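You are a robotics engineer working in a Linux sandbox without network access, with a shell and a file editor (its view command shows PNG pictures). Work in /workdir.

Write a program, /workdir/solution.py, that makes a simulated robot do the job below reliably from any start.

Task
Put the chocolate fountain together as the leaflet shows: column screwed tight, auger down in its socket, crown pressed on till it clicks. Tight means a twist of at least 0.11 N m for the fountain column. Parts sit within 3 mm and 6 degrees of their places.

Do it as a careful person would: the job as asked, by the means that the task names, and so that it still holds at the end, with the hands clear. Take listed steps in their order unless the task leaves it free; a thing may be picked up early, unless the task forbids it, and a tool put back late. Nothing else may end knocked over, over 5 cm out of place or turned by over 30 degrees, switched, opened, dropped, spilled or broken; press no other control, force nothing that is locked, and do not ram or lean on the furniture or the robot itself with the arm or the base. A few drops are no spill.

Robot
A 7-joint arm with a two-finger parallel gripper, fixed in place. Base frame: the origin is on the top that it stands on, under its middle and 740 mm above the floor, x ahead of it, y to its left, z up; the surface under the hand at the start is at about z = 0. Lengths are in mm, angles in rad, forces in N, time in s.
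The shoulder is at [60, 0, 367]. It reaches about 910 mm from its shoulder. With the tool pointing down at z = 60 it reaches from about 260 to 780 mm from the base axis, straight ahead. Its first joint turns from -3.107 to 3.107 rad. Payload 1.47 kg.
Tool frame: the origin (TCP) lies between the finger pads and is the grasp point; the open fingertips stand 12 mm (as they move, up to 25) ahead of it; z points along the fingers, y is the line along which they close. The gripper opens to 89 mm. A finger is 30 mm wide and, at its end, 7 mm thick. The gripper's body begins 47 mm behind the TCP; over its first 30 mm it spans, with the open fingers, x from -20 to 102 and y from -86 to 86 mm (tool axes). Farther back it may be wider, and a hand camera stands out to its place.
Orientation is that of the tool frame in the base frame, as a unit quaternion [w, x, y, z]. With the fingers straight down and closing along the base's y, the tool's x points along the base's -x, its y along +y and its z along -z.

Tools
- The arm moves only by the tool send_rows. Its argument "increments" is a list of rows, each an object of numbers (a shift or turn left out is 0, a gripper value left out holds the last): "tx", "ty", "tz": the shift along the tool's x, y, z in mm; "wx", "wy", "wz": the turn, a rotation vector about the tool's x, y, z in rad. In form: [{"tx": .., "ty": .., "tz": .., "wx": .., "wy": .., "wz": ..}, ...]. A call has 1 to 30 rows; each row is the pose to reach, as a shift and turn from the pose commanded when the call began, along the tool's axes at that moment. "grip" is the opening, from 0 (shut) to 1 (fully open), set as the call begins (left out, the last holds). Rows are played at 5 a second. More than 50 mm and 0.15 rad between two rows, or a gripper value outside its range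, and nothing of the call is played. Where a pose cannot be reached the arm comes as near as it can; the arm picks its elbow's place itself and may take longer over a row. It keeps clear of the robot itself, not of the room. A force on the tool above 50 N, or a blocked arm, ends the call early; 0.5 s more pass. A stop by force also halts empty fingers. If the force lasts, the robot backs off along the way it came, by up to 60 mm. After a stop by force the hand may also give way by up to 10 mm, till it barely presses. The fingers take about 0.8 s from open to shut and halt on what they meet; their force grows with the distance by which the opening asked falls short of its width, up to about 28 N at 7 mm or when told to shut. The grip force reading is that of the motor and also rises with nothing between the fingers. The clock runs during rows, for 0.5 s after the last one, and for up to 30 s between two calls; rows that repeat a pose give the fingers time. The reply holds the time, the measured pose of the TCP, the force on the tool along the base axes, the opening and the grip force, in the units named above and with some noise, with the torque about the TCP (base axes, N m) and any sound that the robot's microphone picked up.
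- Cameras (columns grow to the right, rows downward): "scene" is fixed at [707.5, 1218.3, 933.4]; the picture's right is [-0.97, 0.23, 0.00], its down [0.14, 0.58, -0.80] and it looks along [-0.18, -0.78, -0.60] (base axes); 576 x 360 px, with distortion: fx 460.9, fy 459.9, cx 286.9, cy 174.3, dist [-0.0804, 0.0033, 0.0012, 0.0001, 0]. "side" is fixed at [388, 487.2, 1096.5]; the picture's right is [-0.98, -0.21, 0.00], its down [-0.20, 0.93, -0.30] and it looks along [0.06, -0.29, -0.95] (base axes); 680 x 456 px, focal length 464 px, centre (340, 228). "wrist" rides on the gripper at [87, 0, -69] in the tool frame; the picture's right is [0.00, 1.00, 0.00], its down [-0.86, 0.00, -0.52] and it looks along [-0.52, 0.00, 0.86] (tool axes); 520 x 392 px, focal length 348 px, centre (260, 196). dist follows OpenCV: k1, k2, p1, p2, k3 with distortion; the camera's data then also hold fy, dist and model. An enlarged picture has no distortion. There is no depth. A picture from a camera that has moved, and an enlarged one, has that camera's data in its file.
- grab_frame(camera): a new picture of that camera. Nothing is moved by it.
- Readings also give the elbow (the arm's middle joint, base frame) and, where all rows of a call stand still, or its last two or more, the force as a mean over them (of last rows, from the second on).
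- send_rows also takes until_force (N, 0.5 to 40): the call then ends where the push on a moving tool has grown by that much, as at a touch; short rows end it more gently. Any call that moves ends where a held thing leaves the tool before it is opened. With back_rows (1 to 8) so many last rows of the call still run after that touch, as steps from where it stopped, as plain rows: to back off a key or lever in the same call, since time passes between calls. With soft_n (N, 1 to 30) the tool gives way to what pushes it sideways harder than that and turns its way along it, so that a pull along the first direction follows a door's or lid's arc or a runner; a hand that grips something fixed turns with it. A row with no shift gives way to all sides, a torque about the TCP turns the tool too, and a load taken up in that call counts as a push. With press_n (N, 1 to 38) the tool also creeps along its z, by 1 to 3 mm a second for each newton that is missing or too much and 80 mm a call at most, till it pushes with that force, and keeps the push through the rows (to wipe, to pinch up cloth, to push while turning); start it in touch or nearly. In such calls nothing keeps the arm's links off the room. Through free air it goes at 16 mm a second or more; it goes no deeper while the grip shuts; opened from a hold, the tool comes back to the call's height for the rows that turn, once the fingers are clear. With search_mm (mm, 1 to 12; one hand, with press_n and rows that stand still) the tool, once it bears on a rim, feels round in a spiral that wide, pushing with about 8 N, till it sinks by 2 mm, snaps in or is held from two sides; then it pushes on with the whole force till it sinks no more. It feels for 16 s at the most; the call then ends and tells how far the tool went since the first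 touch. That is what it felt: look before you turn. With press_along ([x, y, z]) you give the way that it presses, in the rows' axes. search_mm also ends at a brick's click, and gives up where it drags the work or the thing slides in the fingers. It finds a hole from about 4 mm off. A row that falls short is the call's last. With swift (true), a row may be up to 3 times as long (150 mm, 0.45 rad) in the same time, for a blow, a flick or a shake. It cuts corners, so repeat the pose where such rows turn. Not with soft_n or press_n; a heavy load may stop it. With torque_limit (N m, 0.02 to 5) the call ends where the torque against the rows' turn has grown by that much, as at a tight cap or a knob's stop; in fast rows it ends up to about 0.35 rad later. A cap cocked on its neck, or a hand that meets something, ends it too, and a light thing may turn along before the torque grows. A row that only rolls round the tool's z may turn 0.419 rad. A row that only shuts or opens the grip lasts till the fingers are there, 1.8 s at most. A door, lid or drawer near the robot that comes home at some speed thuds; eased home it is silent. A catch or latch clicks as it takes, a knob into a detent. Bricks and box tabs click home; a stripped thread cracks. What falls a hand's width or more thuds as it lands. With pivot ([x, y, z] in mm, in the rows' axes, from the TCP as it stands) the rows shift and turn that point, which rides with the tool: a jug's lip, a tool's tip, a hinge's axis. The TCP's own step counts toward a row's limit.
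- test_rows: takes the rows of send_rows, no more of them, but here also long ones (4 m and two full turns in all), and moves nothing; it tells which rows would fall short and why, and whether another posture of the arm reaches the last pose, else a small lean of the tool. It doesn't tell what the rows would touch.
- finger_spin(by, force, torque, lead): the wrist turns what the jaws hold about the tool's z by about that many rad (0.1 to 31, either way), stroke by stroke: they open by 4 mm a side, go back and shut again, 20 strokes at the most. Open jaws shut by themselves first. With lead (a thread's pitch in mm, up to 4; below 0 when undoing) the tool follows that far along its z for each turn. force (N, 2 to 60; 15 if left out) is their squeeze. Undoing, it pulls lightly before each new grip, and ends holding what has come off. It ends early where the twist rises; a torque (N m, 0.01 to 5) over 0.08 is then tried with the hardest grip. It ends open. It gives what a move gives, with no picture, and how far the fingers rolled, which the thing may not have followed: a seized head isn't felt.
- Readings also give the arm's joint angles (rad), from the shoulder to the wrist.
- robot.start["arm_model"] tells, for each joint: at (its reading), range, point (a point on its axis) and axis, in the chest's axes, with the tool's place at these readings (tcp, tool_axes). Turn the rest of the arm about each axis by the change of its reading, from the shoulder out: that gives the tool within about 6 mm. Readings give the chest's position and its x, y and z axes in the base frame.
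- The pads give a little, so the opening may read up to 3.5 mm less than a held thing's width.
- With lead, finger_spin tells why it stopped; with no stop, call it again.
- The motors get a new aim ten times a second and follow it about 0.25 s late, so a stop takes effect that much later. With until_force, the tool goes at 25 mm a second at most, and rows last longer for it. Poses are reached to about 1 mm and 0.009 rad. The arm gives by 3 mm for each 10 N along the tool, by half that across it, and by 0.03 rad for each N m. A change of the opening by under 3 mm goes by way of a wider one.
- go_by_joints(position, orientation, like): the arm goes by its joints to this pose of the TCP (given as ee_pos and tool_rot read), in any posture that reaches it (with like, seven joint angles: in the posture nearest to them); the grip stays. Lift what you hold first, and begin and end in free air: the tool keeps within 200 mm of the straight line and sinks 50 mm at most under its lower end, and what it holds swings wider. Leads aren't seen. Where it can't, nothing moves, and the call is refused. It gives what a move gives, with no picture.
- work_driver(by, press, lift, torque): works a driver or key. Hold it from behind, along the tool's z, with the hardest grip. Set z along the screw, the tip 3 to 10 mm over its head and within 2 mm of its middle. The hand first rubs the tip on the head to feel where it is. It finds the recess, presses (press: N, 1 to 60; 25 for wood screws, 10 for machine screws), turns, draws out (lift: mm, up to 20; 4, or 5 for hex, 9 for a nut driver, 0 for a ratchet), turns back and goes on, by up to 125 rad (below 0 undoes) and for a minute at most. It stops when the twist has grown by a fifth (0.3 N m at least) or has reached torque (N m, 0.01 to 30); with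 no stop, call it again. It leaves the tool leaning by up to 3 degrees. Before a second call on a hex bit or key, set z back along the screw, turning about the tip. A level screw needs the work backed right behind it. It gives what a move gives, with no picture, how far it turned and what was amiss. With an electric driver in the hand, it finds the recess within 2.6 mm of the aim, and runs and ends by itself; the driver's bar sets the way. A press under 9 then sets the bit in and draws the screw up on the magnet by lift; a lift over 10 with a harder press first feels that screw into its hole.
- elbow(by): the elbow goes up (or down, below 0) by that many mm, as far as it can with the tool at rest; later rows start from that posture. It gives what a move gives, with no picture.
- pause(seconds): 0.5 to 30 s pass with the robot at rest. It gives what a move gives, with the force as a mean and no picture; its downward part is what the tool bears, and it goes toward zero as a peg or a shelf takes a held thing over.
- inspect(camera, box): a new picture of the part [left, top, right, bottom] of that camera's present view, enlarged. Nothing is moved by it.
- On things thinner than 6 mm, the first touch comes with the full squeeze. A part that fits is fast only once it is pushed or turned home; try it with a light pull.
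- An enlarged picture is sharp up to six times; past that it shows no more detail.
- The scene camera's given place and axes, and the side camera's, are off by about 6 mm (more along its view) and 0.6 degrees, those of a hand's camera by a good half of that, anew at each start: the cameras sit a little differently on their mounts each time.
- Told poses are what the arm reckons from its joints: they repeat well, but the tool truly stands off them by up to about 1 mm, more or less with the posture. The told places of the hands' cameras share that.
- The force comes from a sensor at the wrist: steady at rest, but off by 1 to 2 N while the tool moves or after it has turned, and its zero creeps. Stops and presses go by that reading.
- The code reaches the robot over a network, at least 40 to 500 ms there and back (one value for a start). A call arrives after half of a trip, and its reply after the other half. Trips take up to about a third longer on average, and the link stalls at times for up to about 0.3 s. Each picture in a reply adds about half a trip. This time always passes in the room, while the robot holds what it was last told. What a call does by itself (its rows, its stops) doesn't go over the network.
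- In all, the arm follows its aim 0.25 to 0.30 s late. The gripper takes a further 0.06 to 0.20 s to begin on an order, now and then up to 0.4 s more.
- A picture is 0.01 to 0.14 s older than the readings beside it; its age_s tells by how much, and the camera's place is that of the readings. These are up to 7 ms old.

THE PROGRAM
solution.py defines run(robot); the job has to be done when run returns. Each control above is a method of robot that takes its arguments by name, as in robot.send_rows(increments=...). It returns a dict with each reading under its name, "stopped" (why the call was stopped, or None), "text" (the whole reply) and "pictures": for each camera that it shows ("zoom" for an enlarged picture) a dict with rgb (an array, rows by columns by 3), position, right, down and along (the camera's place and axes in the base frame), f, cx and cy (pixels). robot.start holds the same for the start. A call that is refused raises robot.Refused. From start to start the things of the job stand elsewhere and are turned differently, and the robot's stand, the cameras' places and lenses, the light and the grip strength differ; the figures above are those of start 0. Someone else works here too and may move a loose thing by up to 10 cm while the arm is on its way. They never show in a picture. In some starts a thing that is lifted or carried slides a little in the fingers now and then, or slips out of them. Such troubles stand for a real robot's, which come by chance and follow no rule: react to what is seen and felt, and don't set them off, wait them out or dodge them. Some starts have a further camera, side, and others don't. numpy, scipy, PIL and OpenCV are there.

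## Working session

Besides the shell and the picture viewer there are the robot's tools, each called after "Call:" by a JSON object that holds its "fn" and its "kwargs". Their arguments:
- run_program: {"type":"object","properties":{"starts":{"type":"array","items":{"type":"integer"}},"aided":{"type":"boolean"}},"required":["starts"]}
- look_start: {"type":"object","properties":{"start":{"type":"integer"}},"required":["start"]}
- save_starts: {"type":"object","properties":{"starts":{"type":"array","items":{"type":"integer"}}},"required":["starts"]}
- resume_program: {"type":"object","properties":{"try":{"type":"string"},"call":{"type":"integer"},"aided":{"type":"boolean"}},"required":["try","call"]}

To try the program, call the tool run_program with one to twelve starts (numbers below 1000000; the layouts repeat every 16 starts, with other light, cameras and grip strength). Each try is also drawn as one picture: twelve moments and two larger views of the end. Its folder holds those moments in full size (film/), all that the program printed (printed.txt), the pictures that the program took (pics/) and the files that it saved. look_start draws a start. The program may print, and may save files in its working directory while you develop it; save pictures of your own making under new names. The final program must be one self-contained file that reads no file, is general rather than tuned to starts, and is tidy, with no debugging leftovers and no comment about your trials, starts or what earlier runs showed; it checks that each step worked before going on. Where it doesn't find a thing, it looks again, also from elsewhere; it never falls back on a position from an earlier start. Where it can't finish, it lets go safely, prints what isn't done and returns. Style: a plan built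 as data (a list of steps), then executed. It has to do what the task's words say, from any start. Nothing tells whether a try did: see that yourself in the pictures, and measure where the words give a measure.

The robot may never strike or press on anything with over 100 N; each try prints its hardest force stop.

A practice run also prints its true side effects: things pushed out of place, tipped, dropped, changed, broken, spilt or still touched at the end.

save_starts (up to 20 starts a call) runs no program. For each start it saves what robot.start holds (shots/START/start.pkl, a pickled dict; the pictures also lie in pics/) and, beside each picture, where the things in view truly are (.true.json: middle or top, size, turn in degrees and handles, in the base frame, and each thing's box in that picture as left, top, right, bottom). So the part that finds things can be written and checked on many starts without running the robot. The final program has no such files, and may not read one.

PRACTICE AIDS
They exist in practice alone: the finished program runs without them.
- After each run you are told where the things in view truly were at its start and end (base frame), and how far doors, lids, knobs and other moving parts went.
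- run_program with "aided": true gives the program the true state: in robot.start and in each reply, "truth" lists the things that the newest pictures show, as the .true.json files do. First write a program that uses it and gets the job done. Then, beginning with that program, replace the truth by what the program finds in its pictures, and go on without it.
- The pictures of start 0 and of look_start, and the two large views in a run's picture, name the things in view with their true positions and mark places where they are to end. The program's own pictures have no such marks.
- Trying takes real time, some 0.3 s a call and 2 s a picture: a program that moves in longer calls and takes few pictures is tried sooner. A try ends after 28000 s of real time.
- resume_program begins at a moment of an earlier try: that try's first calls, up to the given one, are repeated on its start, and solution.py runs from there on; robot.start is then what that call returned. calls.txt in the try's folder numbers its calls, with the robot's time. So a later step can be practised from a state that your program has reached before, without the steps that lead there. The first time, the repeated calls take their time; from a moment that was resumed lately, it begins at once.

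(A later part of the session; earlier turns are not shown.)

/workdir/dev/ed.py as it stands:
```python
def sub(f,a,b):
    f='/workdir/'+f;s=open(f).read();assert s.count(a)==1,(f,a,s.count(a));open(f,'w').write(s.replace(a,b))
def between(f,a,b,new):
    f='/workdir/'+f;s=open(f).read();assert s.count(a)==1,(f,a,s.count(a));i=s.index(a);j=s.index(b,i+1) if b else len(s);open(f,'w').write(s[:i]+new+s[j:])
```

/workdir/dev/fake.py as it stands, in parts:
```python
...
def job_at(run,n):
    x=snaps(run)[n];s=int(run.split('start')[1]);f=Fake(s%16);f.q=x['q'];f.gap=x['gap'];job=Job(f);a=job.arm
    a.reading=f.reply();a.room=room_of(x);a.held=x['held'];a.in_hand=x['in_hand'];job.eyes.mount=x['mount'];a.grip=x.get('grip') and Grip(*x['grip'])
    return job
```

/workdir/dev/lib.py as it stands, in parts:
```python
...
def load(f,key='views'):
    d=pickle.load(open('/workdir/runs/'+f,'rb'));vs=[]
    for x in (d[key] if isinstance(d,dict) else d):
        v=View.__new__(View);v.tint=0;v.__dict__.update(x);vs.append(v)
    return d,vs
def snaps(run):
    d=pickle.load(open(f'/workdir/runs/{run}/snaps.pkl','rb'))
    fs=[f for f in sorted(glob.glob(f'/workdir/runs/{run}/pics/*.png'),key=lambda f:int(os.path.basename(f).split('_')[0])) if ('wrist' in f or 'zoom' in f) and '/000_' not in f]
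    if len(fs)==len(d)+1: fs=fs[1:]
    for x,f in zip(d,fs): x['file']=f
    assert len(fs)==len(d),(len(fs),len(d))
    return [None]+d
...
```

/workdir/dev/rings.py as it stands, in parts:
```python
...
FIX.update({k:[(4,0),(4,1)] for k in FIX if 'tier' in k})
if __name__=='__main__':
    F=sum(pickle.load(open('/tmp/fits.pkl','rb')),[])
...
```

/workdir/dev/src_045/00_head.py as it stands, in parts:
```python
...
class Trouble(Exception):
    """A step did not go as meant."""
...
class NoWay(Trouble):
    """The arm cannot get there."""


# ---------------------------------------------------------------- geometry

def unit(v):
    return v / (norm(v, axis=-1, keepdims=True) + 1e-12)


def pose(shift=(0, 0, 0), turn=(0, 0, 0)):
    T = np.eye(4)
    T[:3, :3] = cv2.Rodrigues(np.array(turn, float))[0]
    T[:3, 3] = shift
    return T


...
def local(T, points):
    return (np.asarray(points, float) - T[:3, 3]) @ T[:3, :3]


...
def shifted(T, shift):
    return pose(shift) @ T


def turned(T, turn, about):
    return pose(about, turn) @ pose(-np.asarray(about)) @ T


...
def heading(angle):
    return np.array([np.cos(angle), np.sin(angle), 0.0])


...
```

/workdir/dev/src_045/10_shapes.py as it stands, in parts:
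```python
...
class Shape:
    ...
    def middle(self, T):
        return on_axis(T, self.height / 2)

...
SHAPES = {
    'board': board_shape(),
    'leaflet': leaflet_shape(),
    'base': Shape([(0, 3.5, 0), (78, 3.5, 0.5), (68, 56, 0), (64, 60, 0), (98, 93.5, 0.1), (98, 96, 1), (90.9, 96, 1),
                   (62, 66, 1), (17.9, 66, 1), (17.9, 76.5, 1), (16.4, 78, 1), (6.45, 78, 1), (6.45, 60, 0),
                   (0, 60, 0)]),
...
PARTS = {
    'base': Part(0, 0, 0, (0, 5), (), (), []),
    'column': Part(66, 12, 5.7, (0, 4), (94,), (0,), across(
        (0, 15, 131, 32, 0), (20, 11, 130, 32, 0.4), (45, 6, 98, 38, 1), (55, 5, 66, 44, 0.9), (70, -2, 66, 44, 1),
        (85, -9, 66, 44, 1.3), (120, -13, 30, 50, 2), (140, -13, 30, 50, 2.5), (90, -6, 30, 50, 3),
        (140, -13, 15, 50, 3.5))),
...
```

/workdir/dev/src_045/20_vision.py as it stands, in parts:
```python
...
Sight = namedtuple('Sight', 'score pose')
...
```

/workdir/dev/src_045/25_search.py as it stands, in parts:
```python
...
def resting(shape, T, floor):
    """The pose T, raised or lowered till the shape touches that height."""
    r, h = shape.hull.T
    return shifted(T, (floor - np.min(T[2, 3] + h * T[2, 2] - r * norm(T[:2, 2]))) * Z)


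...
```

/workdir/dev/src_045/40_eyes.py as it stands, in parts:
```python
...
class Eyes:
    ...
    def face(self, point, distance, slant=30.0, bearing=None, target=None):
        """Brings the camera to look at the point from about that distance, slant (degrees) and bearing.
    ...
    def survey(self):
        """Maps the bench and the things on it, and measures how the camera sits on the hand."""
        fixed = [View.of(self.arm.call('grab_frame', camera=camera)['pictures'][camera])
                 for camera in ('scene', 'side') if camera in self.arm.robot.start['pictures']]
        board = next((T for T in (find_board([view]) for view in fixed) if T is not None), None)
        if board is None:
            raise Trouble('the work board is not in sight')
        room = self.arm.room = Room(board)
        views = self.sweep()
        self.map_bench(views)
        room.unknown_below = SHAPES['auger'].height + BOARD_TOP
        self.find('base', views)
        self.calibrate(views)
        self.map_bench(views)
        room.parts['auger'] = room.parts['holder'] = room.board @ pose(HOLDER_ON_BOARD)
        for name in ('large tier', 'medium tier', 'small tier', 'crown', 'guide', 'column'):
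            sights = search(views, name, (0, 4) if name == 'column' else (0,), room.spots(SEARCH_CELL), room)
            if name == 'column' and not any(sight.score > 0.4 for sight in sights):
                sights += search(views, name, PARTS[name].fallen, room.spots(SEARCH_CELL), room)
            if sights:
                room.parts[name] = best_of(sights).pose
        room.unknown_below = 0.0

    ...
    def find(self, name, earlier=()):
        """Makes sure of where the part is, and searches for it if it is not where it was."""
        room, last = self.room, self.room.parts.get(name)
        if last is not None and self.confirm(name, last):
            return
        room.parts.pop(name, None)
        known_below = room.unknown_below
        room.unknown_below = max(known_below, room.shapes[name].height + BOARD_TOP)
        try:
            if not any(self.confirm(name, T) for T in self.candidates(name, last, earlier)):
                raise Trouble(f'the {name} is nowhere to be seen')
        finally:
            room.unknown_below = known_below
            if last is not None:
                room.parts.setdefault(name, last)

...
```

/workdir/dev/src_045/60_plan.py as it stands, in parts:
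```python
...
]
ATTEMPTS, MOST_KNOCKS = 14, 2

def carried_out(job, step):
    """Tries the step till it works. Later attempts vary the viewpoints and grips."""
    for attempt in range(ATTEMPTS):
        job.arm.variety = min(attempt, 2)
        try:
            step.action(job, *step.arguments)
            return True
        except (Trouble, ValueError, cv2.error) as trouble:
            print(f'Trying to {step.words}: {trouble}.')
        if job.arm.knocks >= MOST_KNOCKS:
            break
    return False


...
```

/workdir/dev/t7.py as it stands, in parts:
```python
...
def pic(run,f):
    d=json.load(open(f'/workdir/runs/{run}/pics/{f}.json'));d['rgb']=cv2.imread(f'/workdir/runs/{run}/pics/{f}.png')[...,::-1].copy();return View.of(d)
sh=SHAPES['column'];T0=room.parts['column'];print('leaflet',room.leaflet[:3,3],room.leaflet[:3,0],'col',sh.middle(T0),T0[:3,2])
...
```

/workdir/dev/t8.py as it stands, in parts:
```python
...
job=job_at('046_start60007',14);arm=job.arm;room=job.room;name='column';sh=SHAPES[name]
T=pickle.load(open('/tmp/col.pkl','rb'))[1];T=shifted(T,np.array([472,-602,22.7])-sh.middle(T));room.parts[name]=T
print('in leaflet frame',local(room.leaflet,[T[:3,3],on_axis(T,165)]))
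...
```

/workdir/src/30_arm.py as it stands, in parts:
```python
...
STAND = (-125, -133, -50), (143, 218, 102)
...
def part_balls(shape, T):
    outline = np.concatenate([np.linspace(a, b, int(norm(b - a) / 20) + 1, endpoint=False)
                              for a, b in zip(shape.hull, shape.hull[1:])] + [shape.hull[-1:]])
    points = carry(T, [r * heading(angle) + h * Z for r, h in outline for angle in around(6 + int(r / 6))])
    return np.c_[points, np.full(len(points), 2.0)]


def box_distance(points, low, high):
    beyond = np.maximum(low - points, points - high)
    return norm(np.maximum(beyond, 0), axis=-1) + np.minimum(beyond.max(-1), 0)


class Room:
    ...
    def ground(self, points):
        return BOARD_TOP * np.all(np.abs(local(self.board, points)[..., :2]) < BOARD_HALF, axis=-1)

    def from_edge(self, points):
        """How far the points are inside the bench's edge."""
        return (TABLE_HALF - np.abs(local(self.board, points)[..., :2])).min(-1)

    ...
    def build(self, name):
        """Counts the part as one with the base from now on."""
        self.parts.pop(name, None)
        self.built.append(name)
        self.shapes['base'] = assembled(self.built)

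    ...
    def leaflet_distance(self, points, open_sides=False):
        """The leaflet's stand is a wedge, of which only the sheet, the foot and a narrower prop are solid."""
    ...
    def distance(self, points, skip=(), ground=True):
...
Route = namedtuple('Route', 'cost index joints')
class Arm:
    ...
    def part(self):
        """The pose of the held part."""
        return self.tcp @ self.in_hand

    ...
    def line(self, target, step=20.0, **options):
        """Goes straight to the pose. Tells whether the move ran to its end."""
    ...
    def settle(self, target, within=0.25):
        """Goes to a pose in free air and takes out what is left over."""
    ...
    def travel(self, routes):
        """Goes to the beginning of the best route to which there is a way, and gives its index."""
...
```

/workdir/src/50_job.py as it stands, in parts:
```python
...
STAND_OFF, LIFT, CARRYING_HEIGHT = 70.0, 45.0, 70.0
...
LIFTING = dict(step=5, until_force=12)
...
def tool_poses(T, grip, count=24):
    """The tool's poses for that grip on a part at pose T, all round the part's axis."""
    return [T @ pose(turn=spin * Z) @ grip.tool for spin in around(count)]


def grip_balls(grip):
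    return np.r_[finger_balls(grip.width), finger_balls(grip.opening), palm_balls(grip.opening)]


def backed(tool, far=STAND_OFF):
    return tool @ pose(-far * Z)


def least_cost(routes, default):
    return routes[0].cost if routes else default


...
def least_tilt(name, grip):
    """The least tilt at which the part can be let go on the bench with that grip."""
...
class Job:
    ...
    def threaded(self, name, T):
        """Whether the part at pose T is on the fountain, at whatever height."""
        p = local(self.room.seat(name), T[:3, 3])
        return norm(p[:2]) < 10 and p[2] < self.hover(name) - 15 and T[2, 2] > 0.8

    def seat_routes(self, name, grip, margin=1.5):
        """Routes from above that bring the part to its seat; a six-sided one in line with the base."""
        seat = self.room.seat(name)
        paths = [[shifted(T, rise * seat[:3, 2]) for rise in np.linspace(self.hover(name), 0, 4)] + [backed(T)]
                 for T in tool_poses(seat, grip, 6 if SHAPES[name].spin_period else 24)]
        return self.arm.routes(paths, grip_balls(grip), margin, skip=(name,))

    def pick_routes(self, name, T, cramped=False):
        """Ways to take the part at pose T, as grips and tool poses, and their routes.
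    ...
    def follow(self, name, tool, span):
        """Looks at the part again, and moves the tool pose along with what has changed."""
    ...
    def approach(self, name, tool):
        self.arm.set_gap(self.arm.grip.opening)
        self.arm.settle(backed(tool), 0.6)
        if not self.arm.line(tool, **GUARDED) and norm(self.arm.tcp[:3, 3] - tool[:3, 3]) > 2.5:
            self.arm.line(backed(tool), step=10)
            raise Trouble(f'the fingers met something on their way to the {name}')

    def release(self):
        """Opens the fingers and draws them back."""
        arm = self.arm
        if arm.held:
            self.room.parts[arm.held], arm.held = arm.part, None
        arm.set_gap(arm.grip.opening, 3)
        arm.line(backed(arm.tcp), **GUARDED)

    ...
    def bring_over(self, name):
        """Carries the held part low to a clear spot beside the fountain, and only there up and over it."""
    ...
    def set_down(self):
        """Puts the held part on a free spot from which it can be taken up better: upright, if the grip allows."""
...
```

```bash
cd /workdir/dev; python - <<'E'
from ed import *
between('src/50_job.py','    def pick_routes(','    def follow(','''    def pick_routes(self, name, T, cramped=False):
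        """Ways to take the part at pose T, each a grip, a tool pose and a lift; and their routes.

        Grips with which the part can be put on come first, then those with which it can be set upright.
        cramped: the fingers open no more than they must, more poses are tried, and the lift may be aslant.
        """
        ways, routes, in_holder = [], [], name == 'auger' and T[2, 2] > 0.9
        for grip in PARTS[name].grips:
            grip = grip._replace(opening=grip.width + 8) if cramped else grip
            tools = tool_poses(T, grip, 96 if cramped else 12 if in_holder or name == 'guide' else 24)
            lifts = [(G, LIFT * Z) for G in tools]
            lifts += [(G, LIFT * unit(0.2 * Z - G[:3, 2])) for G in tools if cramped and not in_holder]
            paths = [[backed(G, share * STAND_OFF) for share in (1, 0.5, 0.2, 0)]
                     + [shifted(G, share * lift) for share in (0.5, 1)] for G, lift in lifts]
            costs = np.array([grip.cost + norm(lift[:2]) / 20 for _, lift in lifts])
            found = self.arm.routes(paths, grip_balls(grip), 2, costs, skip=(name,))
            if found:
                onward = least_cost(self.seat_routes(name, grip), 10 + least_tilt(name, grip) / 20)
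                routes += [Route(cost + onward, len(ways) + index, joints) for cost, index, joints in found]
            ways += [(grip, G, lift) for G, lift in lifts]
        return ways, sorted(routes, key=lambda route: route.cost)

    def pick(self, name):
        arm, room = self.arm, self.room
        ways, routes = self.pick_routes(name, room.parts[name])
        if least_cost(routes, 99) > 6:
            cramped = self.pick_routes(name, room.parts[name], cramped=True)
            if least_cost(cramped[1], 99) + 6 < least_cost(routes, 99):
                ways, routes = cramped
        arm.grip, tool, lift = ways[arm.travel(routes)]
        tool = self.follow(name, tool, 8)
        self.approach(name, tool)
        try:
            arm.settle(self.follow(name, tool, 4), 0.4)
            arm.set_gap(0, 4)
            if not -4.5 < arm.gap - arm.grip.width < 3:
                raise Trouble(f'the fingers closed to {arm.gap:.0f} mm, not on the {arm.grip.width} mm of the {name}')
        except Trouble:
            self.release()
            raise
        arm.held, arm.in_hand, arm.clicked = name, inv(arm.tcp) @ room.parts.pop(name), False
        if name == 'auger' and norm(arm.part[:3, 3] - room.parts['holder'][:3, 3]) < 10:
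            room.parts['holder'] = pose(arm.part[:3, 3])
        if not self.threaded(name, arm.part) and not arm.line(shifted(arm.tcp, lift), **LIFTING):
            raise Trouble(f'lifting the {name} was stopped: {arm.reading["stopped"]}')

''')
E
grep -n "def follow" ../src/50_job.py; cat ed.py
cat > mc.py <<'E'
from fake import *
import re
def base_job(L):
    runs=[d for d in sorted(os.listdir('/workdir/runs')) if d[:3] in('037','038','046') and int(d.split('start')[1])%16==L and os.path.exists(f'/workdir/runs/{d}/snaps.pkl')]
    return job_at(runs[-1],14)
ORDER=['column','auger','large tier','medium tier','small tier','crown','guide']
def trial(job,name,T):
    room,arm=job.room,job.arm
    for n in ORDER[:ORDER.index(name)]: room.build(n)
    room.parts[name]=T;job.eyes.spot=lambda n,T,*a:Sight(1,T)
    sg=arm.set_gap
    def set_gap(g,rows=2):
        arm.robot.width=arm.grip.width if arm.grip else 0;return sg(g,rows)
    arm.set_gap=set_gap;log=[]
    for k in range(5):
        arm.variety=min(k,2)
        try:
            if not arm.held:
                job.eyes.face(SHAPES[name].middle(room.parts[name]),380,30,target=name);job.pick(name)
            job.bring_over(name);return True,log
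        except Trouble as e:
            log.append(('H:' if arm.held else '')+str(e)[-22:])
            if arm.held:
                try: job.set_down()
                except Trouble as e: log.append('SD fail')
            elif k>=1: break
    return False,log
if __name__=='__main__':
    job=base_job(7);sh=SHAPES['column']
    T=pickle.load(open('/tmp/col.pkl','rb'))[1]
    for dx in (0,5,10,20):
        t=time.process_time();print(dx,trial(base_job(7),'column',shifted(T,np.array([472+dx,-602,22.7])-sh.middle(T))),time.process_time()-t,flush=True)
E
timeout 500 python mc.py
```

```text
121:    def follow(self, name, tool, span):
def sub(f,a,b):
    f='/workdir/'+f;s=open(f).read();assert s.count(a)==1,(f,a,s.count(a));open(f,'w').write(s.replace(a,b))
def between(f,a,b,new):
    f='/workdir/'+f;s=open(f).read();assert s.count(a)==1,(f,a,s.count(a));i=s.index(a);j=s.index(b,i+1) if b else len(s);open(f,'w').write(s[:i]+new+s[j:])
0 (True, ['H: down and gripped anew']) 18.021970202
5 (True, ['H: down and gripped anew']) 18.300732554
10 (True, ['H: down and gripped anew']) 18.235715074999995
20 (False, ['o free way for the arm', 'o free way for the arm']) 3.6654259290000013
```

```bash
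cd /workdir/dev; cat > mc2.py <<'E'
from mc import *
rng=np.random.default_rng(int(sys.argv[1]));n=0;t0=time.time()
for rep in range(20):
  for L in range(int(sys.argv[1])%2,16,2):
    job=base_job(L);room=job.room;P0=dict(room.parts)
    for name in ORDER:
        if time.time()-t0>330: print('total',n);sys.exit()
        if name!='auger' and name in P0:
            sh=SHAPES[name]
            for k in range(3):
                for _ in range(30):
                    d=rng.uniform(15,100)*heading(rng.uniform(0,6.3));m=sh.middle(P0[name])
                    T=turned(P0[name],rng.normal(0,.25)*Z,m) if P0[name][2,2]<.5 else pose(m,rng.uniform(0,6)*Z)
                    T=shifted(T,d);T=resting(sh,T,room.ground(sh.middle(T)));b=part_balls(sh,T)[:,:3]
                    if room.distance(b,(name,),ground=False).min()>2 and room.leaflet_distance(b).min()>0 and room.from_edge(b).min()>10: break
                else: continue
                room.parts[name]=T;n+=1
                if not job.pick_routes(name,T)[1]:
                    w,r=job.pick_routes(name,T,True);m=sh.middle(T)
                    print('L',L,name,m.round(),'r %.0f leaf %.0f stand %.0f'%(norm(m[:2]),room.leaflet_distance(b).min(),box_distance(b,*STAND).min()),'cramped %.1f slant %.0f'%(r[0].cost,norm(w[r[0].index][2][:2])) if r else 'NONE',flush=True)
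        room.build(name)
print('total',n)
E
(python mc2.py 0 > /tmp/a.txt 2>&1 & python mc2.py 1 > /tmp/b.txt 2>&1; wait); cat /tmp/a.txt /tmp/b.txt | sort -k2,2n | cut -c1-110 | awk '/NONE/||/total/||/rror/ {print; next} {c++} END {print c, "cramped"}' | head -70
```

```text
L 1 crown [ 685. -385.   15.] r 786 leaf 29 stand 571 NONE
L 2 crown [213.  14.  15.] r 214 leaf 287 stand 43 NONE
L 2 crown [252. -25.  15.] r 254 leaf 287 stand 82 NONE
L 2 guide [ 891. -156.   16.] r 904 leaf 352 stand 721 NONE
L 2 guide [ 901. -137.   16.] r 911 leaf 346 stand 731 NONE
L 2 guide [ 908. -128.   16.] r 917 leaf 345 stand 737 NONE
L 2 guide [ 928. -106.   16.] r 934 leaf 342 stand 758 NONE
L 2 medium tier [ 854. -302.   16.] r 905 leaf 414 stand 679 NONE
L 2 medium tier [ 892. -223.   16.] r 919 leaf 376 stand 702 NONE
L 2 medium tier [ 914. -266.   16.] r 952 leaf 423 stand 730 NONE
L 2 medium tier [ 933. -246.   16.] r 965 leaf 422 stand 746 NONE
L 6 large tier [725. 542.  17.] r 905 leaf 245 stand 602 NONE
L 6 large tier [730. 543.  18.] r 910 leaf 242 stand 608 NONE
L 8 large tier [ 894. -200.   18.] r 916 leaf 166 stand 691 NONE
L 8 large tier [ 896. -210.   18.] r 920 leaf 156 stand 693 NONE
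L 8 large tier [ 899. -174.   18.] r 916 leaf 192 stand 694 NONE
L 8 large tier [ 901. -168.   18.] r 916 leaf 198 stand 694 NONE
L 8 large tier [ 910. -174.   18.] r 926 leaf 191 stand 704 NONE
L 8 large tier [ 935. -179.   18.] r 952 leaf 187 stand 729 NONE
L 8 large tier [ 939. -124.   18.] r 947 leaf 243 stand 732 NONE
L 10 large tier [824. 409.  17.] r 920 leaf 128 stand 645 NONE
L 15 large tier [ 806. -412.   28.] r 905 leaf 9 stand 656 NONE
L 15 large tier [ 811. -403.   28.] r 906 leaf 17 stand 657 NONE
L 15 large tier [ 822. -416.   28.] r 921 leaf 6 stand 672 NONE
L 15 large tier [ 832. -405.   28.] r 925 leaf 15 stand 677 NONE
L 15 large tier [ 856. -410.   18.] r 949 leaf 6 stand 702 NONE
total 789
total 810
7 cramped
```

```bash
cd /workdir/dev; cat > t9.py <<'E'
from mc import *
for L,p in((2,(252,-25)),(2,(213,14)),(1,(685,-385))):
    job=base_job(L);arm=job.arm;room=job.room;name='crown';sh=SHAPES[name]
    for n in ORDER[:5]: room.build(n)
    T=pose((*p,0));T=resting(sh,T,room.ground(T[:3,3]));room.parts[name]=T;print(L,p,local(room.board,T[:3,3]))
E
python t9.py
```

```text
2 (252, -25) [-254.33 -144.89   -0.01]
2 (213, 14) [-309.48 -144.93   -0.04]
1 (685, -385) [-258.02  139.74   10.02]
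```

```bash
cd /workdir/dev; python - <<'E'
from ed import *
sub('src/00_head.py','''    """The arm cannot get there."""
''','''    """The arm cannot get there."""


class Lost(Trouble):
    """A search of the whole bench did not find the part."""
''')
sub('src/40_eyes.py',"raise Trouble(f'the {name} is nowhere to be seen')","raise Lost(f'the {name} is nowhere to be seen')")
sub('src/60_plan.py',"ATTEMPTS, MOST_KNOCKS = 14, 2","ATTEMPTS, MOST_KNOCKS, MOST_VAIN_SEARCHES = 14, 2, 4")
sub('src/60_plan.py','''    for attempt in range(ATTEMPTS):
''','''    vain_searches = 0
    for attempt in range(ATTEMPTS):
''')
sub('src/60_plan.py','''        if job.arm.knocks >= MOST_KNOCKS:
''','''            vain_searches = vain_searches + 1 if isinstance(trouble, Lost) else 0
        if job.arm.knocks >= MOST_KNOCKS or vain_searches >= MOST_VAIN_SEARCHES:
''')
E
cd /workdir; dev/build.sh; awk 'length>120' solution.py | wc -l; python -c "import solution"; grep -n "pick_routes" solution.py; tail -32 solution.py; cp solution.py dev/solution_048.py
```

```text
0
1563:    def pick_routes(self, name, T, cramped=False):
1587:        ways, routes = self.pick_routes(name, room.parts[name])
1589:            cramped = self.pick_routes(name, room.parts[name], cramped=True)
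1784:                routes.sort(key=lambda way: way.cost + least_cost(self.pick_routes(name, places[way.index])[1], 99))
    Step('set the crown on the column', Job.place, ('crown',)),
    Step('press the crown till it clicks', Job.press, ('crown',)),
    Step('put on the auger guide', Job.place, ('guide',)),
    Step('take the hand away', Job.withdraw, ()),
]
ATTEMPTS, MOST_KNOCKS, MOST_VAIN_SEARCHES = 14, 2, 4


def carried_out(job, step):
    """Tries the step till it works. Later attempts vary the viewpoints and grips."""
    vain_searches = 0
    for attempt in range(ATTEMPTS):
        job.arm.variety = min(attempt, 2)
        try:
            step.action(job, *step.arguments)
            return True
        except (Trouble, ValueError, cv2.error) as trouble:
            print(f'Trying to {step.words}: {trouble}.')
            vain_searches = vain_searches + 1 if isinstance(trouble, Lost) else 0
        if job.arm.knocks >= MOST_KNOCKS or vain_searches >= MOST_VAIN_SEARCHES:
            break
    return False


def run(robot):
    job = Job(robot)
    for number, step in enumerate(PLAN):
        if not carried_out(job, step):
            carried_out(job, PLAN[-1])
            print('Not done:', '; '.join(left.words for left in PLAN[number:-1]) or step.words)
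            return
    print('The fountain is put together.')
```

Call:
{"fn": "run_program", "kwargs": {"starts": [60023,60024,60025,60026,60027,60028,60029,60030,60031,60032,60033,60034]}}

```text
start 60023: the program ran to its end; ended at 1279 s after 762 calls; force stops 0; side effects: none; picture: runs/048_start60023/film.png
truly, at the start (base frame, mm): fountain base middle [395.0, -284.0, 58.0], turned -180.0 degrees; fountain auger middle [560.0, -383.0, 110.0], turned -180.0 degrees; large fountain tier middle [726.0, -330.0, 28.0], turned -147.0 degrees; medium fountain tier middle [105.0, -458.0, 24.0], turned 19.0 degrees; small fountain tier middle [306.0, -59.0, 14.0], turned 66.0 degrees; auger guide middle [57.0, -298.0, 26.0], turned 14.0 degrees; fountain column middle [458.0, -597.0, 23.0], turned 175.0 degrees; fountain crown middle [484.0, -142.0, 15.0], turned 14.0 degrees; chocolate cookie middle [300.0, -857.0, 419.0], turned 180.0 degrees; sweet bun middle [333.0, -872.0, 284.0]; chip cookie middle [300.0, -857.0, 119.0], turned -173.0 degrees; red work board middle [395.0, -309.0, 20.0], turned -180.0 degrees; chip cookie middle [390.0, -850.0, 419.0], turned -174.0 degrees; cherry cookie middle [390.0, -850.0, 119.0], turned -168.0 degrees
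truly, at the end (base frame, mm): fountain base middle [395.0, -284.0, 58.0], turned -180.0 degrees; fountain auger middle [395.0, -283.0, 170.0], turned 179.0 degrees; large fountain tier middle [395.0, -283.0, 136.0], turned 48.0 degrees; medium fountain tier middle [395.0, -284.0, 170.0], turned 140.0 degrees; small fountain tier middle [395.0, -283.0, 203.0], turned 35.0 degrees; auger guide middle [394.0, -284.0, 268.0], turned 122.0 degrees; fountain column middle [395.0, -284.0, 159.0], turned 145.0 degrees; fountain crown middle [395.0, -284.0, 244.0], turned -44.0 degrees
Trying to put on the auger guide: the guide is no longer where it was seen.
Trying to put on the auger guide: the guide slipped out of the fingers.
Trying to put on the auger guide: the guide slipped out of the fingers.
Trying to put on the auger guide: the guide has to be put down and gripped anew.
Trying to put on the auger guide: the guide stays 18 mm above its seat.
The fountain is put together.

start 60024: the program ran to its end; ended at 769 s after 477 calls; force stops 0; side effects: none; picture: runs/048_start60024/film.png
truly, at the start (base frame, mm): fountain base middle [497.0, -203.0, 58.0], turned -86.0 degrees; fountain auger middle [665.0, -330.0, 110.0], turned 180.0 degrees; large fountain tier middle [860.0, -167.0, 25.0], turned -23.0 degrees; medium fountain tier middle [161.0, -328.0, 26.0], turned 151.0 degrees; small fountain tier middle [302.0, -90.0, 20.0], turned -99.0 degrees; auger guide middle [327.0, -237.0, 26.0], turned 39.0 degrees; fountain column middle [478.0, -378.0, 93.0], turned -120.0 degrees; fountain crown middle [651.0, -228.0, 25.0], turned 126.0 degrees; red work board middle [500.0, -255.0, 20.0], turned 180.0 degrees
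truly, at the end (base frame, mm): fountain base middle [497.0, -203.0, 58.0], turned -86.0 degrees; fountain auger middle [497.0, -203.0, 170.0], turned -147.0 degrees; large fountain tier middle [498.0, -204.0, 136.0], turned -139.0 degrees; medium fountain tier middle [497.0, -204.0, 170.0], turned 169.0 degrees; small fountain tier middle [497.0, -203.0, 203.0], turned -125.0 degrees; auger guide middle [497.0, -203.0, 268.0], turned 33.0 degrees; fountain column middle [497.0, -203.0, 159.0], turned -105.0 degrees; fountain crown middle [497.0, -203.0, 244.0], turned 155.0 degrees
The fountain is put together.

start 60025: the program ran to its end; ended at 1016 s after 549 calls; force stops 0; side effects: none; picture: runs/048_start60025/film.png
truly, at the start (base frame, mm): fountain base middle [450.0, -180.0, 58.0], turned 180.0 degrees; fountain auger middle [615.0, -280.0, 110.0], turned 180.0 degrees; large fountain tier middle [732.0, -270.0, 28.0], turned 160.0 degrees; medium fountain tier middle [68.0, -262.0, 22.0], turned 25.0 degrees; small fountain tier middle [281.0, -66.0, 24.0], turned -126.0 degrees; auger guide middle [279.0, -237.0, 26.0], turned -60.0 degrees; fountain column middle [289.0, -326.0, 93.0], turned 98.0 degrees; fountain crown middle [599.0, -26.0, 15.0], turned 34.0 degrees; red work board middle [450.0, -205.0, 20.0], turned 180.0 degrees
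truly, at the end (base frame, mm): fountain base middle [450.0, -180.0, 58.0], turned 180.0 degrees; fountain auger middle [450.0, -180.0, 170.0], turned 179.0 degrees; large fountain tier middle [450.0, -180.0, 136.0], turned 56.0 degrees; medium fountain tier middle [450.0, -180.0, 170.0], turned -146.0 degrees; small fountain tier middle [450.0, -180.0, 203.0], turned 169.0 degrees; auger guide middle [450.0, -181.0, 268.0], turned -60.0 degrees; fountain column middle [450.0, -180.0, 159.0], turned 105.0 degrees; fountain crown middle [450.0, -180.0, 244.0], turned 49.0 degrees
Trying to put on the medium tier: the medium tier is no longer where it was seen.
Trying to put on the small tier: the small tier slipped out of the fingers.
Trying to put on the small tier: the small tier slipped out of the fingers.
The fountain is put together.

start 60026: the program ran to its end; ended at 988 s after 544 calls; force stops 0; side effects: none; picture: runs/048_start60026/film.png
truly, at the start (base frame, mm): fountain base middle [552.0, 156.0, 58.0], turned -135.0 degrees; fountain auger middle [739.0, 202.0, 110.0], turned -135.0 degrees; large fountain tier middle [738.0, 407.0, 28.0], turned 168.0 degrees; medium fountain tier middle [684.0, 8.0, 22.0], turned 89.0 degrees; small fountain tier middle [400.0, 67.0, 24.0], turned -135.0 degrees; auger guide middle [479.0, -97.0, 26.0], turned -148.0 degrees; fountain column middle [322.0, -146.0, 83.0], turned 117.0 degrees; fountain crown middle [416.0, 236.0, 15.0], turned 58.0 degrees
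truly, at the end (base frame, mm): fountain base middle [552.0, 156.0, 58.0], turned -135.0 degrees; fountain auger middle [552.0, 156.0, 170.0], turned 165.0 degrees; large fountain tier middle [552.0, 155.0, 136.0], turned 48.0 degrees; medium fountain tier middle [552.0, 155.0, 170.0], turned 23.0 degrees; small fountain tier middle [552.0, 155.0, 203.0], turned -40.0 degrees; auger guide middle [553.0, 155.0, 268.0], turned -136.0 degrees; fountain column middle [552.0, 156.0, 159.0], turned 120.0 degrees; fountain crown middle [552.0, 156.0, 244.0], turned 26.0 degrees
Trying to put on the medium tier: the medium tier slipped out of the fingers.
Trying to put on the small tier: the small tier slipped out of the fingers.
Trying to set the crown on the column: the crown slipped out of the fingers.
The fountain is put together.

start 60027: the program ran to its end; ended at 1053 s after 560 calls; force stops 0; side effects: none; picture: runs/048_start60027/film.png
truly, at the start (base frame, mm): fountain base middle [438.0, -283.0, 58.0], turned 179.0 degrees; fountain auger middle [601.0, -386.0, 110.0], turned 179.0 degrees; large fountain tier middle [724.0, -329.0, 28.0], turned 99.0 degrees; medium fountain tier middle [117.0, -451.0, 22.0], turned -180.0 degrees; small fountain tier middle [276.0, -130.0, 19.0], turned 81.0 degrees; auger guide middle [154.0, -227.0, 26.0], turned 179.0 degrees; fountain column middle [259.0, -320.0, 93.0], turned 85.0 degrees; fountain crown middle [670.0, -191.0, 25.0], turned 152.0 degrees; red work board middle [438.0, -307.0, 20.0], turned 179.0 degrees
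truly, at the end (base frame, mm): fountain base middle [438.0, -282.0, 58.0], turned 179.0 degrees; fountain auger middle [438.0, -282.0, 170.0], turned -16.0 degrees; large fountain tier middle [438.0, -282.0, 136.0], turned 14.0 degrees; medium fountain tier middle [439.0, -283.0, 170.0], turned 149.0 degrees; small fountain tier middle [439.0, -283.0, 203.0], turned 69.0 degrees; auger guide middle [438.0, -282.0, 268.0], turned 179.0 degrees; fountain column middle [438.0, -282.0, 159.0], turned 85.0 degrees; fountain crown middle [438.0, -282.0, 244.0], turned 92.0 degrees
Trying to lower the auger into its socket: the auger slipped out of the fingers.
Trying to lower the auger into its socket: the auger does not show in its seat.
The fountain is put together.

start 60028: the program ran to its end; ended at 698 s after 464 calls; force stops 0; side effects: none; picture: runs/048_start60028/film.png
truly, at the start (base frame, mm): fountain base middle [361.0, -186.0, 55.0], turned -174.0 degrees; fountain auger middle [565.0, -380.0, 110.0], turned 180.0 degrees; large fountain tier middle [717.0, -287.0, 28.0], turned -159.0 degrees; medium fountain tier middle [75.0, -379.0, 26.0], turned -144.0 degrees; small fountain tier middle [192.0, -240.0, 24.0], turned 167.0 degrees; auger guide middle [174.0, -83.0, 16.0], turned 50.0 degrees; fountain column middle [508.0, -231.0, 93.0], turned -1.0 degrees; fountain crown middle [477.0, -422.0, 25.0], turned 147.0 degrees; red work board middle [400.0, -305.0, 20.0], turned 180.0 degrees
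truly, at the end (base frame, mm): fountain base middle [361.0, -183.0, 55.0], turned -177.0 degrees; fountain auger middle [361.0, -173.0, 166.0], turned 124.0 degrees; large fountain tier middle [361.0, -177.0, 132.0], turned 84.0 degrees; medium fountain tier middle [360.0, -174.0, 166.0], turned -95.0 degrees; small fountain tier middle [361.0, -171.0, 199.0], turned -145.0 degrees; auger guide middle [361.0, -165.0, 264.0], turned 4.0 degrees; fountain column middle [361.0, -174.0, 155.0], turned -33.0 degrees; fountain crown middle [361.0, -167.0, 240.0], turned 166.0 degrees
The fountain is put together.

start 60029: the program ran to its end; ended at 746 s after 490 calls; force stops 0; side effects: none; picture: runs/048_start60029/film.png
truly, at the start (base frame, mm): fountain base middle [444.0, -82.0, 54.0], turned 6.0 degrees; fountain auger middle [652.0, -287.0, 110.0], turned -180.0 degrees; large fountain tier middle [777.0, -79.0, 28.0], turned 117.0 degrees; medium fountain tier middle [223.0, -344.0, 26.0], turned -74.0 degrees; small fountain tier middle [271.0, -143.0, 24.0], turned 80.0 degrees; auger guide middle [272.0, 30.0, 16.0], turned 137.0 degrees; fountain column middle [337.0, -255.0, 93.0], turned 82.0 degrees; fountain crown middle [431.0, -322.0, 25.0], turned 4.0 degrees
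truly, at the end (base frame, mm): fountain base middle [444.0, -81.0, 54.0], turned 4.0 degrees; fountain auger middle [444.0, -68.0, 165.0], turned -176.0 degrees; large fountain tier middle [444.0, -72.0, 131.0], turned 2.0 degrees; medium fountain tier middle [444.0, -68.0, 165.0], turned -100.0 degrees; small fountain tier middle [444.0, -65.0, 198.0], turned -162.0 degrees; auger guide middle [443.0, -58.0, 263.0], turned 63.0 degrees; fountain column middle [444.0, -70.0, 154.0], turned 96.0 degrees; fountain crown middle [444.0, -61.0, 239.0], turned 9.0 degrees
Trying to put on the small tier: the small tier slipped out of the fingers.
The fountain is put together.

start 60030: the program ran to its end; ended at 929 s after 532 calls; force stops 0; side effects: none; picture: runs/048_start60030/film.png
truly, at the start (base frame, mm): fountain base middle [500.0, -230.0, 58.0], turned 180.0 degrees; fountain auger middle [665.0, -330.0, 110.0], turned 180.0 degrees; large fountain tier middle [801.0, -233.0, 28.0], turned 79.0 degrees; medium fountain tier middle [194.0, -310.0, 26.0], turned 166.0 degrees; small fountain tier middle [330.0, -185.0, 24.0], turned 180.0 degrees; auger guide middle [215.0, -180.0, 26.0], turned 180.0 degrees; fountain column middle [342.0, -274.0, 93.0], turned 123.0 degrees; fountain crown middle [649.0, -98.0, 20.0], turned 173.0 degrees; red work board middle [500.0, -255.0, 20.0], turned 180.0 degrees
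truly, at the end (base frame, mm): fountain base middle [500.0, -230.0, 58.0], turned 180.0 degrees; fountain auger middle [500.0, -230.0, 170.0], turned 179.0 degrees; large fountain tier middle [500.0, -231.0, 136.0], turned -11.0 degrees; medium fountain tier middle [500.0, -231.0, 170.0], turned -127.0 degrees; small fountain tier middle [500.0, -230.0, 203.0], turned -151.0 degrees; auger guide middle [499.0, -231.0, 268.0], turned -121.0 degrees; fountain column middle [500.0, -230.0, 159.0], turned 137.0 degrees; fountain crown middle [500.0, -230.0, 244.0], turned 139.0 degrees
Trying to put on the medium tier: the medium tier is no longer where it was seen.
Trying to put on the medium tier: the medium tier slipped out of the fingers.
Trying to put on the small tier: the small tier slipped out of the fingers.
The fountain is put together.

start 60031: the program ran to its end; ended at 834 s after 521 calls; force stops 0; side effects: none; picture: runs/048_start60031/film.png
truly, at the start (base frame, mm): fountain base middle [500.0, -280.0, 58.0], turned 180.0 degrees; fountain auger middle [665.0, -380.0, 110.0], turned 180.0 degrees; large fountain tier middle [788.0, -361.0, 28.0], turned -101.0 degrees; medium fountain tier middle [197.0, -436.0, 26.0], turned 51.0 degrees; small fountain tier middle [307.0, -243.0, 24.0], turned -7.0 degrees; auger guide middle [441.0, -493.0, 16.0], turned 110.0 degrees; fountain column middle [330.0, -340.0, 93.0], turned -13.0 degrees; fountain crown middle [508.0, -131.0, 15.0], turned 45.0 degrees
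truly, at the end (base frame, mm): fountain base middle [500.0, -281.0, 58.0], turned 179.0 degrees; fountain auger middle [500.0, -281.0, 170.0], turned -134.0 degrees; large fountain tier middle [501.0, -281.0, 136.0], turned 168.0 degrees; medium fountain tier middle [500.0, -281.0, 170.0], turned -175.0 degrees; small fountain tier middle [500.0, -281.0, 203.0], turned 56.0 degrees; auger guide middle [500.0, -281.0, 268.0], turned 120.0 degrees; fountain column middle [500.0, -281.0, 159.0], turned -15.0 degrees; fountain crown middle [500.0, -281.0, 244.0], turned -46.0 degrees
Trying to lower the auger into its socket: the auger slipped out of the fingers.
The fountain is put together.

start 60032: the program ran to its end; ended at 868 s after 521 calls; force stops 0; side effects: none; picture: runs/048_start60032/film.png
truly, at the start (base frame, mm): fountain base middle [445.0, 120.0, 58.0], turned -135.0 degrees; fountain auger middle [633.0, 166.0, 110.0], turned -135.0 degrees; large fountain tier middle [653.0, 402.0, 28.0], turned -40.0 degrees; medium fountain tier middle [542.0, -22.0, 25.0], turned 135.0 degrees; small fountain tier middle [219.0, 75.0, 22.0], turned 138.0 degrees; auger guide middle [244.0, -108.0, 26.0], turned -91.0 degrees; fountain column middle [332.0, -136.0, 93.0], turned 27.0 degrees; fountain crown middle [458.0, 320.0, 20.0], turned -69.0 degrees; red work board middle [463.0, 103.0, 20.0], turned -135.0 degrees
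truly, at the end (base frame, mm): fountain base middle [446.0, 120.0, 58.0], turned -135.0 degrees; fountain auger middle [445.0, 120.0, 170.0], turned -137.0 degrees; large fountain tier middle [446.0, 120.0, 136.0], turned 53.0 degrees; medium fountain tier middle [446.0, 120.0, 170.0], turned -180.0 degrees; small fountain tier middle [445.0, 120.0, 203.0], turned 122.0 degrees; auger guide middle [445.0, 120.0, 268.0], turned -15.0 degrees; fountain column middle [446.0, 120.0, 159.0], turned 31.0 degrees; fountain crown middle [446.0, 120.0, 244.0], turned -92.0 degrees
Trying to set the column on the base: the column slipped out of the fingers.
Trying to put on the medium tier: the medium tier slipped out of the fingers.
Trying to set the crown on the column: the crown slipped out of the fingers.
The fountain is put together.

start 60033: the program ran to its end; ended at 751 s after 480 calls; force stops 0; side effects: none; picture: runs/048_start60033/film.png
truly, at the start (base frame, mm): fountain base middle [415.0, -191.0, 58.0], turned -88.0 degrees; fountain auger middle [590.0, -324.0, 110.0], turned -179.0 degrees; large fountain tier middle [677.0, -219.0, 28.0], turned 92.0 degrees; medium fountain tier middle [129.0, -280.0, 26.0], turned 167.0 degrees; small fountain tier middle [239.0, -126.0, 24.0], turned 79.0 degrees; auger guide middle [262.0, -313.0, 26.0], turned -145.0 degrees; fountain column middle [412.0, -376.0, 93.0], turned 32.0 degrees; fountain crown middle [703.0, -340.0, 25.0], turned 89.0 degrees; red work board middle [423.0, -253.0, 20.0], turned -179.0 degrees
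truly, at the end (base frame, mm): fountain base middle [415.0, -191.0, 58.0], turned -88.0 degrees; fountain auger middle [415.0, -191.0, 170.0], turned 150.0 degrees; large fountain tier middle [415.0, -192.0, 136.0], turned -12.0 degrees; medium fountain tier middle [416.0, -192.0, 170.0], turned -147.0 degrees; small fountain tier middle [415.0, -191.0, 203.0], turned 125.0 degrees; auger guide middle [416.0, -190.0, 268.0], turned -147.0 degrees; fountain column middle [415.0, -191.0, 159.0], turned 63.0 degrees; fountain crown middle [415.0, -191.0, 244.0], turned -120.0 degrees
The fountain is put together.

start 60034: the program ran to its end; ended at 832 s after 477 calls; force stops 0; side effects: none; picture: runs/048_start60034/film.png
truly, at the start (base frame, mm): fountain base middle [516.0, -120.0, 58.0], turned -45.0 degrees; fountain auger middle [470.0, 67.0, 110.0], turned -45.0 degrees; large fountain tier middle [317.0, 136.0, 28.0], turned -148.0 degrees; medium fountain tier middle [842.0, -269.0, 25.0], turned 139.0 degrees; small fountain tier middle [670.0, -225.0, 24.0], turned 15.0 degrees; auger guide middle [834.0, -122.0, 16.0], turned 85.0 degrees; fountain column middle [468.0, -443.0, 23.0], turned -46.0 degrees; fountain crown middle [226.0, -3.0, 23.0], turned 110.0 degrees; red work board middle [534.0, -102.0, 20.0], turned -45.0 degrees
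truly, at the end (base frame, mm): fountain base middle [516.0, -120.0, 58.0], turned -45.0 degrees; fountain auger middle [517.0, -120.0, 170.0], turned -46.0 degrees; large fountain tier middle [516.0, -120.0, 136.0], turned 137.0 degrees; medium fountain tier middle [517.0, -120.0, 170.0], turned -119.0 degrees; small fountain tier middle [516.0, -120.0, 203.0], turned 60.0 degrees; auger guide middle [516.0, -120.0, 268.0], turned 75.0 degrees; fountain column middle [516.0, -120.0, 159.0], turned -179.0 degrees; fountain crown middle [516.0, -120.0, 244.0], turned 21.0 degrees
The fountain is put together.
```

```bash
cd /workdir; cp -r src dev/src_048; awk '/== lower the auger/,/== put on the large/' runs/046_start60000/log.txt | cut -c1-150; cd dev; cat sn.py | head -20
```

```text
 241.5 == lower the auger into its socket call 118
 246.4  plate#31 [445.5 120.6   9.9] ax[0. 0.] t0.0 yaw-135
 249.9  spot#32 auger 0.54 [633.3 165.7 109.9] ax[-0.1  0.3] t0.3 yaw-134 d [ 0.4 -0.4 -0.1]
 249.9   confirmed auger
 252.9  flight#33 0.51 [633.4 165.2   9.9] ax[-0.1  0.3] t0.3 yaw-134
 257.2  spot#34 auger 0.60 [633.  166.3 110. ] ax[-0.1  0.1] t0.1 yaw-135 d [-0.2  0.6  0.1]
 265.3  spot#35 auger 0.52 [633.1 165.9 110. ] ax[-0.1  0.1] t0.2 yaw-134 d [ 0.  -0.4 -0. ]
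 272.7  picked auger None lean 0 gap 12.1
 273.7  hand#36 True 0.51 d [-0.  -0.1  0. ] [ 0.1 -0.  -0.5] y-0.3 gap 12.1
 284.3  fount#37 True 0.66 d [ 0.9 -0.1  0. ]
 285.5  hand#38 True 0.51 d [0.  0.1 0. ] [-0.  -0.  -0.2] y-0.2 gap 12.1
 292.7  fount#39 True 0.73 d [-0.6 -0.1  0. ]
 293.9  hand#40 True 0.54 d [0.1 0.1 0. ] [-0.   0.  -0.3] y-0.1 gap 12.1
 323.0   call 168 send_rows stopped in row 26: TOUCH None [] [445.9, 120.9, 268.3] F [0.2, 0.2, 0.4] M [-0.09, -0.01, 0.0] gap 12.1 
 323.0  lower ('auger', 0) True -0.1
 340.9  measure#44 auger True [0.72, 0.75, 0.47, 0.52] 0.34 [ 1.6 -0.5  4.1] ax[1.7 0.6] t1.8 yaw-170 base [445.5 120.9  10.2] ax[ 0. -0.] t0.0 yaw-13
 354.9  measure#48 auger True [0.8, 0.73, 0.58, 0.53] 0.4 [ 0.1 -0.4  0.1] ax[-0.1 -0.2] t0.2 yaw-1 base [444.9 120.5  10. ] ax[0.1 0. ] t0.1 yaw-135
 368.2  measure#52 auger True [0.73, 0.7, 0.47, 0.6] 0.43 [ 0.1 -0.6  0.1] ax[-0.1 -0.2] t0.2 yaw-0 base [445.3 119.7  10.1] ax[0.  0.1] t0.1 yaw-135
 368.2 == put on the large tier call 201
from lib import *
S=snaps(sys.argv[1]);ims=[]
for a in sys.argv[2:]:
    n=int(a.rstrip('r'));x=S[n];y=S[min(n+1,len(S)-1)];v=view_of(x);r=room_of(x)
    items=r.others()+([(SHAPES[x['held']],x['tcp']@(y if y['held'] else x)['in_hand'])] if x['held'] else [])
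    ims.append(draw(v,[] if 'r' in a else items,a))
sheet(ims,min(3,len(ims)))
```

```bash
cd /workdir/dev; python sn.py 046_start60000 42r 44r 46r 48r 33 40r; grep -h "measure#.* auger" ../runs/046_*/log.txt ../runs/03[78]_*/log.txt | sed -E 's/.*auger (True|False).*\] ([0-9.]+) \[.* yaw(-?[0-9]+) base.*/\2:\3/' | tr '\n' ' '
```

```text
0.34:-170 0.4:-1 0.43:-0 0.48:52 0.55:-57 0.28:-0 0.45:1 0.5:-0 0.47:8 0.32:-60 0.42:5 0.52:3 0.33:-0 0.49:-61 0.37:1 0.53:-60 0.5:1 0.47:-93 0.59:-178 0.49:3 0.3:1 0.5:-81 0.53:-72 0.48:160 0.33:1 0.48:-160 0.45:1 0.47:2 0.37:86 0.44:1 0.41:4 0.52:-60 0.46:0 0.55:-56 0.41:60 0.42:170 0.51:2 0.39:8 
```

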